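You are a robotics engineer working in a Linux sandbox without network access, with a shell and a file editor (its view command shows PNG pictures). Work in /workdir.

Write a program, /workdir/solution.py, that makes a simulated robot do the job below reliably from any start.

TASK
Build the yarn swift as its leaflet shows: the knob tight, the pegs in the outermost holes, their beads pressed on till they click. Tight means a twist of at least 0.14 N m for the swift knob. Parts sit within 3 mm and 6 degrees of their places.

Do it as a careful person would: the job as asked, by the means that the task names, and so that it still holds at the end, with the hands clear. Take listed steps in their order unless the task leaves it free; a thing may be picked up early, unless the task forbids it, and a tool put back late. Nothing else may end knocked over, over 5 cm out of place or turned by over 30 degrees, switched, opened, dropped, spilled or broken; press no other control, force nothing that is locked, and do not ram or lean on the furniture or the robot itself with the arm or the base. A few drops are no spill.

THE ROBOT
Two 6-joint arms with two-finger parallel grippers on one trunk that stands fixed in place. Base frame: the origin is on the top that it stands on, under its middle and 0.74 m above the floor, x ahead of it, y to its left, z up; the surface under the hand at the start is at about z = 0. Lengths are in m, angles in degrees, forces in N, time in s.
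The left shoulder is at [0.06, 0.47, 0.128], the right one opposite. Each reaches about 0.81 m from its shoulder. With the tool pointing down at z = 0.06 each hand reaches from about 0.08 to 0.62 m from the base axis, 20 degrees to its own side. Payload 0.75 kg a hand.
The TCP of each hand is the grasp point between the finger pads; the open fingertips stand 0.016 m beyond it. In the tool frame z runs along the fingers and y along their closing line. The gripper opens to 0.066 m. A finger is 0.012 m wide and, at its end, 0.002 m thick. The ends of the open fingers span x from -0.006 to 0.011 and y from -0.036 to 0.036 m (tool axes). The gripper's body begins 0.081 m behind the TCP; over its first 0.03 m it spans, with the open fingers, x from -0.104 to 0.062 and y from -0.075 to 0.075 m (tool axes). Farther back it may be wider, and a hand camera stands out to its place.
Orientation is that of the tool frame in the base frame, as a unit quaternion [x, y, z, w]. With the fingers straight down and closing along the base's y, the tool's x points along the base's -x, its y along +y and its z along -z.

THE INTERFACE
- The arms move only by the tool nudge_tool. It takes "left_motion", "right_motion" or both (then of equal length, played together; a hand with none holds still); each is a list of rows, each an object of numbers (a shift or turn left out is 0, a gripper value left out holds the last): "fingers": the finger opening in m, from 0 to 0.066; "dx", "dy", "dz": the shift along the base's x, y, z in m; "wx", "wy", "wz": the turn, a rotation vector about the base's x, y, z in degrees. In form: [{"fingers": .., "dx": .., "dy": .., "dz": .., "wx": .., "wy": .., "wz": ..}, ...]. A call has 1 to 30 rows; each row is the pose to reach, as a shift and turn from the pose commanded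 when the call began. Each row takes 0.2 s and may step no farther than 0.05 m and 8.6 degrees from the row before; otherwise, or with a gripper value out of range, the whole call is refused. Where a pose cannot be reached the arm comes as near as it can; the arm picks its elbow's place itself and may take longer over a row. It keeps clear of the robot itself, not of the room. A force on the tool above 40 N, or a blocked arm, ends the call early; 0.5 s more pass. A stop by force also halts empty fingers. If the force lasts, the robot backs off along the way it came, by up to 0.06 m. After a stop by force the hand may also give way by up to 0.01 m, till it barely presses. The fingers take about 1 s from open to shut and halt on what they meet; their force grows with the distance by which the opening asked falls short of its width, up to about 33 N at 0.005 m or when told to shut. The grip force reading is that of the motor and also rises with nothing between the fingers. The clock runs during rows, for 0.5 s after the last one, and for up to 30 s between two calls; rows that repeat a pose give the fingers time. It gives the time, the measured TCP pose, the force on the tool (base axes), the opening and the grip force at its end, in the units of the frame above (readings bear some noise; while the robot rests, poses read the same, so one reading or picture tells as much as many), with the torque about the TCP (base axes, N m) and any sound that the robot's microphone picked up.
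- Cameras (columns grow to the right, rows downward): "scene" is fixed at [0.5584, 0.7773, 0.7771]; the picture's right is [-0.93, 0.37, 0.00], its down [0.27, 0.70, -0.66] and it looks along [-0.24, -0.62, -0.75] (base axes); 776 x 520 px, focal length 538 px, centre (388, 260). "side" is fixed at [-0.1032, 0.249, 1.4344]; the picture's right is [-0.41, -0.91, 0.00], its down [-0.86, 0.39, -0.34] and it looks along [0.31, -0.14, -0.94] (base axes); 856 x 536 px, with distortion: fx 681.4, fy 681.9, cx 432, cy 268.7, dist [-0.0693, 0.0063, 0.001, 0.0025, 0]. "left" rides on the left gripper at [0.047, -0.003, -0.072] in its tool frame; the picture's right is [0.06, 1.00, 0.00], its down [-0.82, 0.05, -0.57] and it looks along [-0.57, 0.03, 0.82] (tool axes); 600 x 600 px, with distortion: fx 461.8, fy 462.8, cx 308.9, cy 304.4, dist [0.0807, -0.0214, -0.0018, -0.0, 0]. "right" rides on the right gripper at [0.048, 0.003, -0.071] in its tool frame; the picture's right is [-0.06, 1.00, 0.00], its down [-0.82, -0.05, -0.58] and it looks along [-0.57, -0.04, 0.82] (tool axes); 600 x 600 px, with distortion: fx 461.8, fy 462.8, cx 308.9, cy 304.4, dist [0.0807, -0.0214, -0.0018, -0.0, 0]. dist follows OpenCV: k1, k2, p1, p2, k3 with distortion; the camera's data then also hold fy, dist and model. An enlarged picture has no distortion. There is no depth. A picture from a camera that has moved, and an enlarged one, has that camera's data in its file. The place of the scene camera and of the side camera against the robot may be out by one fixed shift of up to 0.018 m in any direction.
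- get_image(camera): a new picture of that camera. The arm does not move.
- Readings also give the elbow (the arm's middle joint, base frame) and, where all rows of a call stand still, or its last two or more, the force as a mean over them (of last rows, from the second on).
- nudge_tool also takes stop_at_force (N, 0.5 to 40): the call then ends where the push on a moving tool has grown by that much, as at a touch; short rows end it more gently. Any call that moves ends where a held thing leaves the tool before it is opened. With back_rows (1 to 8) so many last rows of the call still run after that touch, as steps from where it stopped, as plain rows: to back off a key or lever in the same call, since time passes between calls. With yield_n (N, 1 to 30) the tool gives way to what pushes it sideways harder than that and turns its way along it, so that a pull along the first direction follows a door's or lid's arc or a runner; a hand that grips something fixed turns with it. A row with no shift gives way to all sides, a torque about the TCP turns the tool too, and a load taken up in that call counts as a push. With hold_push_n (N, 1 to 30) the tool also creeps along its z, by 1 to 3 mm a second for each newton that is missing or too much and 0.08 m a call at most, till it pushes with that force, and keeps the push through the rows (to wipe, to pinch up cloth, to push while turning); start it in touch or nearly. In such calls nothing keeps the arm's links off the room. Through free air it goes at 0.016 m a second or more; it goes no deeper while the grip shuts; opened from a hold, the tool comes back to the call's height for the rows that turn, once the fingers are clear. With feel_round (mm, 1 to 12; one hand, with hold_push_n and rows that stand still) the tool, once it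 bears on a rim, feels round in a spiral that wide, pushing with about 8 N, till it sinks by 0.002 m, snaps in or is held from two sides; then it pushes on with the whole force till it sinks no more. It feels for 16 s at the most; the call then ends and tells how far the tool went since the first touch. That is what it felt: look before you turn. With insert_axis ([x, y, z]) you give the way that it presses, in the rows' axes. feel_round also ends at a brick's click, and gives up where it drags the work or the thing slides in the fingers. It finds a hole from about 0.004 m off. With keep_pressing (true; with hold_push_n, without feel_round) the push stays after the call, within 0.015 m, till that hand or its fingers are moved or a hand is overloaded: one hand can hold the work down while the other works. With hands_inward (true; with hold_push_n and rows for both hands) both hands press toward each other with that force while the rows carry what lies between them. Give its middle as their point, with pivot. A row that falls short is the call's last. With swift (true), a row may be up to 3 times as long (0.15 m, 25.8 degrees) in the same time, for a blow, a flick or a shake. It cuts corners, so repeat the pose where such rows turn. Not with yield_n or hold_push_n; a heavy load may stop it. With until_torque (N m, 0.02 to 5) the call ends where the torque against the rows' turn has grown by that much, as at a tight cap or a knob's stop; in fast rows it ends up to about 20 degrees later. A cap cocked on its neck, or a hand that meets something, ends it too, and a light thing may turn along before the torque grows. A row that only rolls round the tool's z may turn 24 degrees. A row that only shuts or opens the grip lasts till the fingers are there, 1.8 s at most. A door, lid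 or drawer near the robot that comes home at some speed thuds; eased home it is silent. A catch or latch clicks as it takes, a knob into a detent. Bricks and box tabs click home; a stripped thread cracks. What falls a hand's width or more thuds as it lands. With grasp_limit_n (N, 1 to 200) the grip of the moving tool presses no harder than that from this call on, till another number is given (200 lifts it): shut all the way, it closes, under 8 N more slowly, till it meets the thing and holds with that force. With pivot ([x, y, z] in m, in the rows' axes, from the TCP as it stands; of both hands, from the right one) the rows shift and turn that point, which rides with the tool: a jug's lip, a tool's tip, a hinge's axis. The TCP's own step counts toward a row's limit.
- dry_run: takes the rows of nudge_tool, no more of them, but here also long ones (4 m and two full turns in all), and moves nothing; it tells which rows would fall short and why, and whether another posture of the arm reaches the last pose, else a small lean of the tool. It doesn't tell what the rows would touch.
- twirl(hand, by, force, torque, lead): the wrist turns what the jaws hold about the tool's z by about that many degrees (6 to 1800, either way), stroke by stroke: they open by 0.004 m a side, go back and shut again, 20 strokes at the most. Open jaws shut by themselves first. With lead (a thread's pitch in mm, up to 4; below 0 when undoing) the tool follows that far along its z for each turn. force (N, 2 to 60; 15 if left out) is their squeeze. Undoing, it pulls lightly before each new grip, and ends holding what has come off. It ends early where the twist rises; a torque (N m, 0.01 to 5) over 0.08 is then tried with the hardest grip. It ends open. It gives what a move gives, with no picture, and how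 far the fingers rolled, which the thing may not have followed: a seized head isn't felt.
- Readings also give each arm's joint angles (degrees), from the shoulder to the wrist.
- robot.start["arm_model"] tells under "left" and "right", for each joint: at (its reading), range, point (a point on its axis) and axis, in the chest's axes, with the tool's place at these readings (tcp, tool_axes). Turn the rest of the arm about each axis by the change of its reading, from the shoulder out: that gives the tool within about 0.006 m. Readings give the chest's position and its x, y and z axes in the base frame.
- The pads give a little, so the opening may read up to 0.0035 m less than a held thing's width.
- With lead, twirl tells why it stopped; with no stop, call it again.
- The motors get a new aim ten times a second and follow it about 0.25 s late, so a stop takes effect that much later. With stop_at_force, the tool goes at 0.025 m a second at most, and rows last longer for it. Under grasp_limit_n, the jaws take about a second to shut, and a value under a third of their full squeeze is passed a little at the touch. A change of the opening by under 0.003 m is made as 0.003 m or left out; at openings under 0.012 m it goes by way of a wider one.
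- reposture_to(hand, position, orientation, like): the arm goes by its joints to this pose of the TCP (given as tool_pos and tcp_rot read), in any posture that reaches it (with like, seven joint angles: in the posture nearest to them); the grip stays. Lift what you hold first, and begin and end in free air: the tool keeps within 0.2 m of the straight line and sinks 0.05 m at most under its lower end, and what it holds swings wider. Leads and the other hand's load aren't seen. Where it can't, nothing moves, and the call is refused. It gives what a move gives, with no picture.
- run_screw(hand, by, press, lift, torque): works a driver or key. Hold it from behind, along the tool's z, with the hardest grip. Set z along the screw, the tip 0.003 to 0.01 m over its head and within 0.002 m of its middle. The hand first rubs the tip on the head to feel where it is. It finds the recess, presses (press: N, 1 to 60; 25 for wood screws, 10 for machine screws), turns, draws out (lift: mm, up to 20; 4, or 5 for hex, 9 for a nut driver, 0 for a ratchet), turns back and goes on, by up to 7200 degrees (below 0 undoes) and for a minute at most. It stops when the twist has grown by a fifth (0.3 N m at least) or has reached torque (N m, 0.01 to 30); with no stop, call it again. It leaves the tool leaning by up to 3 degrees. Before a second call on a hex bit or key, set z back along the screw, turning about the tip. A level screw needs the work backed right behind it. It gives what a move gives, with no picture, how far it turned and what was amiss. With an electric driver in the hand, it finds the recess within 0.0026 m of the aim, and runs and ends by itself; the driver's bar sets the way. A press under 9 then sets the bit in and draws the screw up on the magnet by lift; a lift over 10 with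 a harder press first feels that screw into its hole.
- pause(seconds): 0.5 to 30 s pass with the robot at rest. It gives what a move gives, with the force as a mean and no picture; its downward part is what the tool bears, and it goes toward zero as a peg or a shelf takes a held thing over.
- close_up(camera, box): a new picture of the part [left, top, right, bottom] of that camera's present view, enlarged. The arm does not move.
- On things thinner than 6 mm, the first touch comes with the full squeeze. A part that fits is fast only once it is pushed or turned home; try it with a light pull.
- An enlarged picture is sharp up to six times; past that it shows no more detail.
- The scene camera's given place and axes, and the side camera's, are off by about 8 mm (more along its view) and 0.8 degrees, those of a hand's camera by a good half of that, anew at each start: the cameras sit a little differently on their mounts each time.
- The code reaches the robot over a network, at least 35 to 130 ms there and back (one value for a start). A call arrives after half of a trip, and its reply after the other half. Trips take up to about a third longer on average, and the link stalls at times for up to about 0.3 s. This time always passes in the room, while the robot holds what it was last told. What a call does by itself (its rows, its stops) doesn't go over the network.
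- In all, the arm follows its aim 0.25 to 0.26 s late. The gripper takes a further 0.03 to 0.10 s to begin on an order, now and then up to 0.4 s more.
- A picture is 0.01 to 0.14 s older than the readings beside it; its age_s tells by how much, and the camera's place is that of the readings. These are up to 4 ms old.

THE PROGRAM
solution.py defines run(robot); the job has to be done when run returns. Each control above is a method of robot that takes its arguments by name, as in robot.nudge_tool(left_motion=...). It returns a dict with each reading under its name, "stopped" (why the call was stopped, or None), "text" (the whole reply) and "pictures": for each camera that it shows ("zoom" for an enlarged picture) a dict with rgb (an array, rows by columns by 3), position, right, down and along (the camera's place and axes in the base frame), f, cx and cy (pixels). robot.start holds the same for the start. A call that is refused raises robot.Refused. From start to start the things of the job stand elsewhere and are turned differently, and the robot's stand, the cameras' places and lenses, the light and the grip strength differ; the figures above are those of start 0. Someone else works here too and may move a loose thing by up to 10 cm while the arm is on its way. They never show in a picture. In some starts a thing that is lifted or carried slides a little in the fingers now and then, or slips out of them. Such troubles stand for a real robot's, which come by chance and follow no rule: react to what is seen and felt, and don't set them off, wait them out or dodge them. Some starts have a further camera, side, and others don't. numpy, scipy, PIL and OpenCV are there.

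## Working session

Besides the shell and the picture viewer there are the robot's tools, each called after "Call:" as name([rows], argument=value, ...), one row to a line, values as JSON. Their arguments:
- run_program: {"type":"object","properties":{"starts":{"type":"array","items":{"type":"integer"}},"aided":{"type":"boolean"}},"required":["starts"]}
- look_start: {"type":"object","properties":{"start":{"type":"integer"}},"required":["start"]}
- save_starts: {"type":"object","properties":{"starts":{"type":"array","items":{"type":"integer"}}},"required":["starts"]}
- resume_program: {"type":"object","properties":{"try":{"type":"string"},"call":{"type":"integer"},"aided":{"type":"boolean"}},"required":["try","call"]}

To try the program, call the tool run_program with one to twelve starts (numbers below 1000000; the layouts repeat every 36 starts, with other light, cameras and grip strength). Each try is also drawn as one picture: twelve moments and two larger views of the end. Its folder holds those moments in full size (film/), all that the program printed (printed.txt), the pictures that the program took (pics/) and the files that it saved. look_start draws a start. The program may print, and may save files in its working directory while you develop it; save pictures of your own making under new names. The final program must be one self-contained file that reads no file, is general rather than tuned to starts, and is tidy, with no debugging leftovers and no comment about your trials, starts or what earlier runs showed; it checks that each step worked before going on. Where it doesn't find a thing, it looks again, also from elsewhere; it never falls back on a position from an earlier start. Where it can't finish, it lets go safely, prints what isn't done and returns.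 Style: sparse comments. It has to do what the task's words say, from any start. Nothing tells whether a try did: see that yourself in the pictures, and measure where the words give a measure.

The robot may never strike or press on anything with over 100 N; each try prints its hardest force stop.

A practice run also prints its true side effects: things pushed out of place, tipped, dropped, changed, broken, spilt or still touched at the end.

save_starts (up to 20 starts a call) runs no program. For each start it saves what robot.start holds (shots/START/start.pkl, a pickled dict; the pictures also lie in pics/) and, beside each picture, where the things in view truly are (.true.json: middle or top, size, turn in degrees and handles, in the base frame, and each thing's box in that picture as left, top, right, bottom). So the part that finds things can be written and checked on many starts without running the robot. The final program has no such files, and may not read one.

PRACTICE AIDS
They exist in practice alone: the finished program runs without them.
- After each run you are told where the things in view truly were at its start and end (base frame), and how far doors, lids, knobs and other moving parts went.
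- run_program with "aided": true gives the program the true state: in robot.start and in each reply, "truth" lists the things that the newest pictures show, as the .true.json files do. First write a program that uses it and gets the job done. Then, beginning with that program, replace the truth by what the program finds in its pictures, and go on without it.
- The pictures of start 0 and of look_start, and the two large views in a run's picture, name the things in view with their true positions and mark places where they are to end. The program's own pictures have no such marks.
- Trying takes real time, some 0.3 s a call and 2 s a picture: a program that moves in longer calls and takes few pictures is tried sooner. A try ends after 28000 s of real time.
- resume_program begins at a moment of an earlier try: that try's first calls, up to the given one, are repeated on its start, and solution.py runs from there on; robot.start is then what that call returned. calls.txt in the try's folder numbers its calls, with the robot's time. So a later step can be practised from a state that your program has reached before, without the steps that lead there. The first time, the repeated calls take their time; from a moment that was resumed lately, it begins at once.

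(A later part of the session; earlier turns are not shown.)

```bash
cd /workdir && wc -l src/* && cat src/a_arm.py
```

```text
   427 src/a_arm.py
   222 src/b_shapes.py
   278 src/c_view.py
   235 src/d_find.py
   177 src/e_plan.py
   997 src/f_job.py
  2336 total
"""Builds the yarn swift with two soft arms, guided by their hand cameras. Metres and degrees."""
from collections import namedtuple
from contextlib import suppress
from copy import copy
from functools import lru_cache, partial
from itertools import chain, combinations, product

import cv2
import numpy as np
from scipy import ndimage
from scipy.optimize import least_squares
from scipy.spatial.distance import cdist
from scipy.spatial.transform import Rotation

UP = np.array([0., 0., 1.])
FLAT = np.array([1., 1., 0.])
OPEN = .066


class Failed(Exception):
    """A step did not work."""


def norm(v):
    return np.linalg.norm(v, axis=-1)


def unit(v):
    return v / np.maximum(norm(v), 1e-12)[..., None]


def wrap(angle, period=360):
    return (angle + period / 2) % period - period / 2


def heading(angle):
    return np.array([np.cos(np.radians(angle)), np.sin(np.radians(angle)), 0.])


def bearing(v):
    return np.degrees(np.arctan2(v[1], v[0]))


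def rot_z(angle):
    c, s, _ = heading(angle)
    return np.array([[c, -s, 0], [s, c, 0], [0, 0, 1]])


def rot_y(angle):
    c, s, _ = heading(angle)
    return np.array([[c, 0, s], [0, 1, 0], [-s, 0, c]])


def turn(vector):
    return cv2.Rodrigues(np.radians(np.asarray(vector, float)))[0]


def turn_of(R):
    return Rotation.from_matrix(R).as_rotvec(degrees=True)


def tilt_of(R):
    return np.degrees(np.arccos(np.clip(R[2, 2], -1, 1)))


def tilt_between(A, B):
    return np.degrees(np.arccos(np.clip((np.sum(A * B) - 1) / 2, -1, 1)))


def align(a, b):
    """The smallest rotation that takes the direction a to b."""
    return turn(unit(np.cross(a, b) + [1e-9, 0, 0]) * np.degrees(np.arccos(np.clip(a @ b, -1, 1))))


def segment_distance(X, a, b):
    t = np.clip(((X - a) * (b - a)).sum(-1) / np.maximum(norm(b - a) ** 2, 1e-12), 0, 1)
    return norm(X - a - t[..., None] * (b - a))


def ball_line(a, b, radius, count):
    return np.c_[np.linspace(a, b, count), np.full(count, radius)]


def ball_ring(middle, reach, radius):
    around = np.linspace(0, 360, int(5 * reach / radius), endpoint=False)
    return np.array([[*(middle + reach * heading(a)), radius] for a in around])


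def tool_axes(azimuth, pitch=0.):
    """Fingers down, closing across the azimuth; a negative pitch points them along it."""
    return rot_z(azimuth) @ rot_y(pitch) @ np.diag([-1., 1., -1.])


def camera_axes(picture):
    u, _, v = np.linalg.svd(np.array([picture['right'], picture['down'], picture['along']], float).T)
    return u @ v


@lru_cache
def hand_boxes(gap):
    """Lowest and highest corners of boxes around the hand, in tool axes."""
    z = np.array([16, 9, 1, -10, -26, -46, -70])
    grown, y = np.minimum((16 - z[1:]) / 58, 1), gap * 500
    boxes = [((-4 - 24 * g, side * y, low), (8 + 20 * g, side * (y + 2 + 25 * g), high))
             for g, low, high in zip(grown, z[1:], z) for side in (1, -1)]
    boxes += [((-25, -75, -98), (25, 75, -70)), ((25, -14, -95), (63, 14, -72)),
              ((-120, -25, -140), (0, 25, -90)), ((-42, -42, -230), (42, 42, -98))]
    return np.min(boxes, 1) / 1000, np.max(boxes, 1) / 1000


class Link:
    """The robot, with its newest readings and what it has heard."""

    def __init__(self, robot):
        self.robot, self.readings, self.sounds, self.adrift = robot, robot.start, '', {'left', 'right'}

    def call(self, name, **arguments):
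        try:
            reply = getattr(self.robot, name)(**arguments)
        except self.robot.Refused as refusal:
            raise Failed(f'{name} was refused: {refusal}')
        if reply.get('stopped'):
            self.adrift = {'left', 'right'}
        if 'left_tool_pos' in reply:
            self.readings = reply
        self.sounds += ' ' + str(reply.get('heard') or '')
        return reply


class Arm:
    UPPER, FORE, HAND = np.array([.0596, 0, .3]), .3, .1998
    LOW = np.array([-170, -90, 20, -165, 8, -170])
    HIGH = np.array([170, 68, 168, 165, 123, 170])
    FRICTION = np.array([.3, .55, .45, .2, .15, .33])
    # Spread of the errors: joint zeros, camera turn and shift, base shift and turn.
    ERRORS = np.r_[1.5, 1, 1, 4, 3, 4, [.4] * 3, [.004] * 3, [.006] * 3, [.5] * 3]

    def __init__(self, link, name):
        self.link, self.name = link, name
        start = link.readings
        model, picture = start['arm_model'][name], start['pictures'][name]
        self.shoulder = np.add(start['chest position'], model['point'][1])
        self.base = np.vstack([ball_ring(self.shoulder * FLAT + .05 * UP, .09, .03), [*self.shoulder, .055]])
        self.side = 1 if name == 'right' else -1
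        p, R = np.array(self.read('tool_pos')), Rotation.from_quat(self.read('tcp_rot')).as_matrix()
        self.mount = R.T @ (picture['position'] - p), R.T @ camera_axes(picture)
        self.errors, self.known = np.zeros(18), (None, None)
        self.command = self.joints()
        self.load = self.offset = self.load_axes = self.table_colour = None

    def read(self, key):
        return self.link.readings[f'{self.name}_{key}']

    def chain(self, q):
        """Nominal elbow, wrist, TCP and tool axes."""
        R = rot_z(q[0]) @ rot_y(q[1])
        elbow = self.shoulder + R @ self.UPPER
        R = R @ rot_y(q[2])
        wrist = elbow + R[:, 2] * self.FORE
        R = R @ rot_z(q[3]) @ rot_y(q[4]) @ rot_z(q[5])
        return elbow, wrist, wrist + R[:, 2] * self.HAND, R

    def unchain(self, p, R):
        w = p - R[:, 2] * self.HAND - self.shoulder
        upper, bend = norm(self.UPPER), np.arctan2(self.UPPER[0], self.UPPER[2])
        e = np.arccos(np.clip((w @ w - upper ** 2 - self.FORE ** 2) / (2 * upper * self.FORE), -1, 1))
        lift = np.arctan2(norm(w[:2]), w[2]) - np.arctan2(self.FORE * np.sin(e), upper + self.FORE * np.cos(e))
        q = np.degrees([np.arctan2(w[1], w[0]), lift - bend, e + bend])
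        M = (rot_z(q[0]) @ rot_y(q[1] + q[2])).T @ R
        return np.r_[q, bearing(M[:, 2]), tilt_of(M), bearing(M[2] * [-1, 1, 1])]

    def joints(self):
        """The joint readings, made finer by the reading of the tool's position."""
        if self.known[0] is not self.link.readings:
            q = np.delete(self.read('joint angles'), 2) * [self.side, 1, 1, self.side, 1, self.side]
            p = self.chain(q)[2]
            J = np.array([self.chain(q + d)[2] - p for d in np.eye(6) / 10]).T * 10
            self.known = self.link.readings, q + J.T @ np.linalg.solve(J @ J.T + 2e-6 * np.eye(3), self.read('tool_pos') - p)
        return self.known[1].copy()

    def pose(self, q=None, errors=None):
        """The true TCP and tool axes at these joint readings."""
        e = self.errors if errors is None else errors
        p, R = self.chain((self.joints() if q is None else q) + e[:6])[2:]
        B = turn(e[15:])
        return B @ (p - self.shoulder) + self.shoulder + e[12:15], B @ R

    def camera(self, q, errors=None):
        e = self.errors if errors is None else errors
        p, R = self.pose(q, e)
        return p + R @ (self.mount[0] + e[9:12]), R @ turn(e[6:9]) @ self.mount[1]

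    def solve(self, p, R):
        e = self.errors
        B = turn(e[15:])
        return self.unchain(B.T @ (p - self.shoulder - e[12:15]) + self.shoulder, B.T @ R) - e[:6]

    def slack(self, q):
        return min((q - self.LOW).min(), (self.HIGH - q).min())

    def point(self, offset, q=None):
        p, R = self.pose(q)
        return p + R @ offset

    def rates(self, offset):
        """How a point of the hand moves per degree of each joint."""
        q = self.joints()
        return np.array([self.point(offset, q + d) - self.point(offset, q - d) for d in np.eye(6) / 2]).T

    def sag(self, q):
        return np.array([0, 2 * norm((self.chain(q)[1] - self.shoulder)[:2]), .5, 0, 0, 0])

    def play(self, commands, fingers=None, **options):
        """Sends joint commands as rows; returns why the motion was stopped, if it was."""
        for first in range(0, len(commands), 30):
            p0, R0 = self.chain(self.command)[2:]
            rows = []
            for q in commands[first:first + 30]:
                p, R = self.chain(q)[2:]
                rows.append(dict(zip(('dx', 'dy', 'dz', 'wx', 'wy', 'wz'), np.r_[p - p0, turn_of(R @ R0.T)].tolist())))
                if fingers is not None:
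                    rows[-1]['fingers'] = float(np.clip(fingers, 0, OPEN))
            stopped = self.link.call('nudge_tool', **{self.name + '_motion': rows}, **options)['stopped']
            self.command = self.joints() if stopped else q.copy()
            if stopped:
                return stopped
        return None

    def run(self, commands, fingers=None):
        stopped = self.play(commands, fingers)
        if stopped:
            raise Failed(f'the {self.name} arm was stopped: {stopped}')

    def push(self, goal, rows):
        self.run(np.linspace(self.command, goal, max(rows, len(self.bridge(self.command, goal))) + 1)[1:])

    def grip(self, opening):
        self.play([self.command], opening)
        return self.gap()

    def sync(self):
        """Ties the commanded pose to the measured one; only in free air."""
        q = self.joints()
        q = q - self.sag(q)
        p, R = self.chain(q)[2:]
        try:
            self.link.call('reposture_to', hand=self.name, position=p.tolist(),
                           orientation=Rotation.from_matrix(R).as_quat().tolist())
        except Failed:
            return
        self.command = q
        self.link.adrift.discard(self.name)

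    def line(self, q, p, R=None):
        """Joints along the straight way from the joints q to a pose."""
        p0, R0 = self.pose(q)
        w = turn_of(R @ R0.T) if R is not None else np.zeros(3)
        n = int(max(norm(p - p0) / .012, norm(w) / 4)) + 1
        way = [self.solve(p0 + (p - p0) * t, turn(w * t) @ R0) for t in np.arange(1, n + 1) / n]
        return [q] + [np.clip(s, self.LOW - 2, self.HIGH + 2) for s in way]

    def follow(self, legs, speed=.035, fingers=None):
        """Runs through legs of joint waypoints, leading each joint by its friction and sag."""
        rows = [legs[0][0]]
        for leg in legs:
            leg = np.array(leg)
            poses = [self.chain(q)[2:] for q in leg]
            steps = [max(norm(b[0] - a[0]) / speed, tilt_between(a[1], b[1]) / 7, abs(d).max() / 7, 1e-6)
                     for a, b, d in zip(poses, poses[1:], np.diff(leg, axis=0))]
            gone = np.r_[0, np.cumsum(steps)]
            n = int(gone[-1] + 1.7)
            marks = np.minimum(np.arange(1, n + 1) / (n - .7), 1) * gone[-1]
            rows += list(np.array([np.interp(marks, gone, joint) for joint in leg.T]).T)
        lead = self.command + self.sag(rows[0]) - rows[0]
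        commands = [self.command]
        for a, b in zip(rows, rows[1:]):
            lead = np.clip(lead + 4 * (b - a), -self.FRICTION, self.FRICTION)
            commands += self.bridge(commands[-1], b + lead - self.sag(b))
        self.run(commands[1:], fingers)

    def bridge(self, a, b):
        """Rows from one command to the next within the limits of a step."""
        (p0, R0), (p1, R1) = self.chain(a)[2:], self.chain(b)[2:]
        n = int(max(norm(p1 - p0) / .046, tilt_between(R0, R1) / 8.2)) + 1
        return list(np.linspace(a, b, n + 1)[1:])

    def move(self, p, R=None, speed=.012, fingers=None):
        self.follow([self.line(self.joints(), np.asarray(p, float), R)], speed, fingers)

    def reach(self, offset, X, R, tolerance, mask=1):
        """Brings a point of the hand to X, aiming beyond it by what it fell short."""
        p = self.pose()[0]
        for _ in range(3):
            miss = (X - self.point(offset)) * mask
            if norm(miss) > tolerance:
                p = p + miss
                self.move(p, R, .008)

    def rise(self, height, speed=.02):
        self.move(self.pose()[0] + height * UP, speed=speed)

    def back_off(self, distance):
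        self.move(self.point(-distance * UP))

    def nudge(self, offset, shift, rows=2):
        """Shifts a point of the hand a little, by the three joints that do so most finely."""
        q, step = self.joints(), np.zeros(6)
        step[[1, 3, 4]] = np.linalg.solve(self.rates(offset)[:, [1, 3, 4]], shift)
        self.push(q - self.sag(q) + (abs(step) > .08) * (.9 * step + self.FRICTION * np.sign(step)), rows)

    def settle(self, offset, X, tolerance=.0007, in_height=.0012, tries=4):
        for _ in range(tries):
            miss = X - self.point(offset)
            miss[2] *= abs(miss[2]) > in_height
            if norm(miss) < tolerance:
                return
            self.nudge(offset, miss)
        if self.point(offset)[2] > X[2] + in_height:
            # Something is in the way below: take the weight off it.
            self.nudge(offset, .0005 * UP)

    def press(self, depth, rows=3):
        """Leans on what lies below, as hard as if to sink by that depth."""
        q, goal = self.joints(), self.command.copy()
        step = depth / -self.rates(np.zeros(3))[2, 1]
        goal[1] = q[1] + step + self.FRICTION[1] * np.sign(step) - self.sag(q)[1]
        self.push(goal, rows)

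    def relax(self):
        self.push(self.joints() - self.sag(self.joints()), 2)

    def rub(self, offset, X, tries):
        """Slides a point of the load over a rim towards X, pressing lightly; tells whether it dropped in."""
        drag, last = .0015, None
        for k in range(tries):
            q, P, rates = self.joints(), self.point(offset), self.rates(offset)
            if P[2] < X[2] - .002:
                break
            miss, touching = (X - P)[:2], P[2] < X[2] + .002
            if last is not None:
                went = (P - last[0])[:2] @ last[1] / (last[1] @ last[1])
                drag = np.clip(drag + .001 * (went < .4) - .0007 * (went > 1.6), .0005, .005)
            if touching and norm(miss) < .0007:
                miss = .001 * heading(137 * k)[:2]
            last = (P, miss) if touching else None
            lean = np.linalg.solve(rates[:2, 3:5], miss * (1 + drag / norm(miss) if touching else .5))
            goal = self.command.copy()
            goal[3:5] = lean + (q[3:5] + self.FRICTION[3:5] * np.clip(lean / .15, -1, 1) if touching else goal[3:5])
            goal[1] = q[1] + (X[2] - P[2] - .0035) / rates[2, 1] + self.FRICTION[1] - self.sag(q)[1]
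            self.push(goal, 5)
        return self.point(offset)[2] < X[2] - .002

    def peck(self, offset, X):
        """Lets a point of the load down through X with a few newtons at most; tells whether it sank in."""
        stalls, P = 0, self.point(offset)
        for _ in range(8):
            if stalls == 2 or P[2] < X[2] - .0045:
                break
            self.nudge(offset, (X - P) * FLAT * (P[2] > X[2]) - .0035 * UP)
            last, P = P, self.point(offset)
            trace('peck', miss=P - X)
            stalls += P[2] > max(last[2] - .0019, X[2] - .003)
        return P[2] < X[2] - .003

    def roll(self, angle, step=22, **options):
        """Turns about the tool's z, clockwise from above; returns why it was stopped, if it was."""
        return self.play(np.linspace(self.command, self.command + np.eye(6)[5] * angle, int(abs(angle) / step) + 2)[1:], **options)

    def take(self, part):
        p, R = self.pose()
        self.load, self.offset, self.load_axes = part, (part.p - p) @ R, R.T @ part.R

    def carry(self):
        if self.load:
            p, R = self.pose()
            self.load.p, self.load.R = p + R @ self.offset, R @ self.load_axes

    def middle(self):
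        """The middle of the load, in tool axes."""
        return self.offset + self.load_axes[:, 2] * self.load.shape.height / 2

    def load_balls(self):
        balls = self.load.shape.balls()
        return np.c_[balls[:, :3] @ self.load_axes.T + self.offset, balls[:, 3]]

    def lowest(self, q):
        """The height of the fingertips, or of the load if that is lower."""
        p, R = self.pose(q)
        balls = np.vstack([[0, 0, .016, 0], self.load_balls() if self.load else np.zeros((0, 4))])
        return p[2] + (balls[:, :3] @ R[2] - balls[:, 3]).min()

    def gap(self):
        return round(self.read('finger_gap'), 3)

    def holds(self):
        return self.load is not None and .004 < self.gap() < self.load.hold.width + .012

    def slid(self):
        """How far the load has slid from between the pads."""
        hold = self.load.hold
        return norm((self.offset + self.load_axes[:, 2] * hold.height - hold.bite * UP)[self.load.is_bar:])

    def balls(self):
        """The arm with its load, as an obstacle."""
        q = self.joints()
        (p, R), (elbow, wrist) = self.pose(), self.chain(q + self.errors[:6])[:2]
        P = np.vstack([np.stack(np.meshgrid(*[np.linspace(a, b, int((b - a) / .025) + 2) for a, b in zip(*box)]), -1).reshape(-1, 3)
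                       for box in zip(*hand_boxes(self.gap()))])
        self.carry()
        return np.vstack([np.c_[P @ R.T + p, np.full(len(P), .005)], self.base, ball_line(elbow, wrist, .04, 8),
                          ball_line(self.shoulder, elbow, .045, 8), self.load.balls() if self.load else np.zeros((0, 4))])

    def clearance(self, q, gap, balls, loaded=False):
        """How near the arm would come to the balls, to the table or to itself."""
        (p, R), (low, high) = self.pose(q), hand_boxes(gap)
        elbow, wrist, p0, R0 = self.chain(q)
        room = (segment_distance(balls[:, :3], *self.chain(q + self.errors[:6])[:2]) - balls[:, 3]).min() - .04
        above = p[2] + np.minimum(low * R[2], high * R[2])[-4:].sum(1).min()
        own = np.vstack([self.base, ball_line(self.shoulder, elbow, .04, 8), ball_line(elbow, .7 * wrist + .3 * elbow, .015, 8)])
        balls = balls[norm(balls[:, :3] - p + .06 * R[:, 2]) < .25]
        P = np.vstack([(balls[:, :3] - p) @ R, (own[:, :3] - p0) @ R0])
        distance = norm(np.maximum(np.maximum(low - P[:, None], P[:, None] - high), 0)).min(1)
        if loaded:
            held = self.load_balls()
            distance = np.minimum(distance, (cdist(P, held[:, :3]) - held[:, 3]).min(1))
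        distance -= np.r_[balls[:, 3], own[:, 3]]
        return min(room, above, distance[:-8].min(), 5 * distance[-8:].min())
```

```bash
cd /workdir && cat src/e_plan.py
```

```text
Placing = namedtuple('Placing', 'cost p R')
Plan = namedtuple('Plan', 'cost arm p R offset direct')
NOWHERE = Placing(np.inf, None, None)
ANY_TURN, RISES, PITCHES = range(0, 360, 15), (0, .02, .045), (0, -10, -20, -30, -40, 15, 30)
SIGHT = rot_y(-20) @ UP


def opening_for(part):
    return min(part.hold.width + (.022, .012, .012, .009)[part.cramped], OPEN)


def tips_below(point, R):
    """How far the fingertips reach below a point of the hand."""
    return max(R[2] @ (point - (x, 0, .016)) for x in (-.004, .008))


def hover(R):
    """How far above a part the hand can be and still have it in the picture."""
    return .028 if R[2, 0] < -.6 else .045


def best_of(plans):
    return min((plan for plan in plans if plan.cost < np.inf), key=lambda plan: plan.cost, default=None)


class Scene:
    """What stands where, and how the arms get at it."""
    POLE = np.vstack([ball_ring(.03 * UP, .032, .02), ball_line(.06 * UP, .1 * UP, .037, 3),
                      ball_line(.12 * UP, [-.06, 0, .5], .03, 14)])

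    def __init__(self, arms):
        self.arms, self.loose, self.swift = arms, [], []
        self.table, self.fixed, self.helper = None, self.POLE, None

    def other(self, arm):
        return self.arms[1 - self.arms.index(arm)]

    def obstacles(self, arm=None, without=()):
        """Balls around all things, and around the other arm if one is named."""
        held = [a.load for a in self.arms]
        balls = [part.balls() for part in self.loose + self.swift if part not in without and part not in held and not part.lost]
        return np.vstack([self.fixed, *balls, *([self.other(arm).balls()] if arm else [])])

    def upward(self, arm, q, height):
        p, R = arm.pose(q)
        if height < p[2] + .002:
            return [q]
        inward = unit((arm.shoulder - p) * FLAT)
        tops = p * FLAT + height * UP + np.arange(0, .15, .006)[:, None] * inward
        return arm.line(q, next((top for top in tops if arm.solve(top, R)[2] > arm.LOW[2] + 3), tops[0]))

    def route(self, arm, start, goal, gap):
        """The lowest clear way up, across and down, or None."""
        balls, loaded = self.obstacles(arm), arm.load is not None

        def room(q):
            return min(arm.clearance(q, g, balls, loaded) for g in {gap, arm.gap()})

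        for margin, graze in (.022, .002), (.012, .002), (.004, .008):
            for height in np.arange(min(arm.pose(start)[0][2], arm.pose(goal)[0][2]), .37, .015):
                up, down = self.upward(arm, start, height), self.upward(arm, goal, height)
                across = np.linspace(up[-1], down[-1], int(abs(up[-1] - down[-1]).max() / 2.5) + 2)
                if (all(arm.slack(q) > -2 and arm.lowest(q) > .03 and room(q) > margin for q in across) and
                        all(min(map(room, leg)) > min(room(leg[0]) - graze, .003) for leg in (up, down))):
                    return [leg for leg in (up, list(across), down[::-1]) if len(leg) > 1]
        return None

    def rest_pose(self, arm):
        return arm.solve(arm.shoulder * FLAT + .2 * heading(10 * arm.side) + .3 * UP, tool_axes(10 * arm.side))

    def rests(self, arm):
        return norm(arm.pose()[0] - arm.pose(self.rest_pose(arm))[0]) < .04

    def travel(self, arm, goal, fingers=None):
        other = self.other(arm)
        if other is not self.helper and other.load is None and not self.rests(other):
            self.park(other)
        self.drive(arm, goal, fingers)

    def park(self, arm):
        self.drive(arm, self.rest_pose(arm))

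    def drive(self, arm, goal, fingers=None):
        if arm.name in arm.link.adrift:
            arm.sync()
        gap, start = arm.gap() if fingers is None else fingers, arm.joints()
        legs = self.route(arm, start, goal, gap)
        for via in [] if legs else [self.rest_pose(arm) + np.eye(6)[5] * roll for roll in (0, 90, -90)]:
            halves = self.route(arm, start, via, gap), self.route(arm, via, goal, gap)
            if all(halves):
                legs = halves[0] + halves[1]
                break
        if not legs:
            raise Failed(f'no clear way for the {arm.name} arm')
        arm.follow(legs, fingers=fingers)

    def placing(self, arm, X, offset, R, gap, balls, turns=ANY_TURN, rises=RISES, roll=0, loaded=False):
        """The best of these turns about the vertical for a hand whose point at offset is to be at X."""
        best = NOWHERE
        for angle in turns:
            S = rot_z(angle) @ R
            way = [arm.solve(X - S @ offset + rise * UP, S) for rise in rises]
            slack = min(map(arm.slack, way))
            if slack <= 0:
                continue
            # The last degrees of the elbow add hardly any reach.
            slack = min(slack, (min(q[2] for q in way) - arm.LOW[2]) ** 2 / 60)
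            cost = 4 / (slack + 2) + ((way[0][5] - roll) / 130) ** 2 + abs(way[0][3]) / 40
            if cost < best.cost:
                room = min(arm.clearance(q, gap, balls, loaded) for q in way)
                cost += (.01 / room) ** 2 if room > .001 else np.inf
                best = min(best, Placing(cost, X - S @ offset, S), key=lambda placing: placing.cost)
        return best

    def grasp(self, arm, part, pitch, turns, balls, aside=0):
        """The best of these turns for taking a part with the hand so pitched."""
        R, touch = tool_axes(0, pitch), np.array([.002 * (part.kind != 'knob'), 0, part.hold.bite])
        X = part.world(np.array([aside, 0, part.hold.height]))
        if part.is_bar:
            turns, own = bearing(part.R[:, 0]) + np.array([0, 180]), part.balls()
            balls = np.vstack([balls, own[norm(own[:, :3] - X) > .05]])
        X[2] = max(X[2], tips_below(touch, R) + .0015)
        cost, p, R = self.placing(arm, X, touch, R, opening_for(part), balls - [0, 0, 0, .005 * (part.cramped > 2)], turns)
        return Plan(cost + abs(pitch) / 12, arm, p, R, None if R is None else (part.p - p) @ R, True)

    def plan(self, part, balls, target=None, arms=None, rises=RISES, pitches=PITCHES):
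        """The best arm and grip to take a standing part from among the balls and bring it to a target, or None."""
        plans, there = [], self.obstacles(without=[part, *self.swift])
        for arm in arms or self.arms:
            for pitch in pitches:
                if any(plan.cost < abs(pitch) / 12 for plan in plans):
                    continue
                plan = self.grasp(arm, part, pitch, ANY_TURN, balls)
                if plan.cost < np.inf and target is not None:
                    placing = self.placing(arm, target, plan.offset, tool_axes(0, pitch), opening_for(part), there, rises=rises)
                    plan = plan._replace(cost=plan.cost + placing.cost)
                plans.append(plan)
        return best_of(plans)

    def plan_turn(self, part, arms):
        """Any grip on a part, best one from which the hand can turn it as far upright as may be; or None."""
        balls, tilt, plans = self.obstacles(without=[part]), tilt_of(part.R), []
        if part.is_bar:
            # The middle is left for the other hand.
            plans = [self.grasp(arm, part, pitch, None, balls, aside)
                     for arm, pitch, aside in product(arms, PITCHES, (.045, -.045, .07, -.07))]
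        for arm, pitch, side in product(arms * (not part.is_bar), range(-50, 41, 10), (1, -1)):
            swing = (50 - pitch) * (side < 0) if part.kind == 'peg' else 45 + side * (pitch + 5)
            swing = swing if part.kind == 'bead' else 90 * (swing >= 90)
            plan = self.grasp(arm, part, pitch, [bearing(side * part.R[:, 2])] if 20 < tilt < 160 else ANY_TURN, balls)
            plans.append(plan._replace(cost=plan.cost + max(tilt - swing, 0) / 6))
        return best_of(plan._replace(direct=False) for plan in plans)

    def resting(self, arm, spot, tilt):
        """Where the hand rests its load on a spot; one that stays tilted points sideways, to be taken again."""
        axis = tool_axes(0) @ arm.load_axes[:, 2]
        part = copy(arm.load).lay(spot, bearing(axis), tilt)
        R = align(axis, part.R[:, 2]) @ tool_axes(0)
        X = spot + UP * max(part.middle()[2], tips_below(arm.middle(), R) + .001)
        sideways = bearing(spot - arm.shoulder) - bearing(axis) + np.r_[60:121:15, 240:301:15]
        turns = sideways if tilt and not part.is_bar else ANY_TURN
        return self.placing(arm, X, arm.middle(), R, opening_for(part), self.obstacles(arm), turns, loaded=part.is_bar)

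    def viewpoint(self, arm, X, aside=0, pitch=0, distance=.26):
        """Joints from which the camera sees X, about as far away and aside from the arm's plane as asked."""
        balls = self.obstacles()
        choices = [(abs(a - aside) / 30 + abs(b - pitch) / 15 + abs(d - distance) / .06, a, b, d)
                   for a in range(-150, 151, 15) for b in range(-40, 21, 10) for d in np.arange(.14, .43, .04)]
        for _, a, b, d in sorted(choices):
            R = tool_axes(bearing(X - arm.shoulder) + a * arm.side, b)
            p = X - R @ (arm.mount[0] + d * SIGHT)
            q = arm.solve(p, R)
            if arm.slack(q) > 3 and (p[2] > .06 and arm.clearance(q, OPEN, balls) > .025 if self.table else
                                     p[2] > .19 and .08 < p[0] < .46):
                return q
        raise Failed('no place to look from')
```

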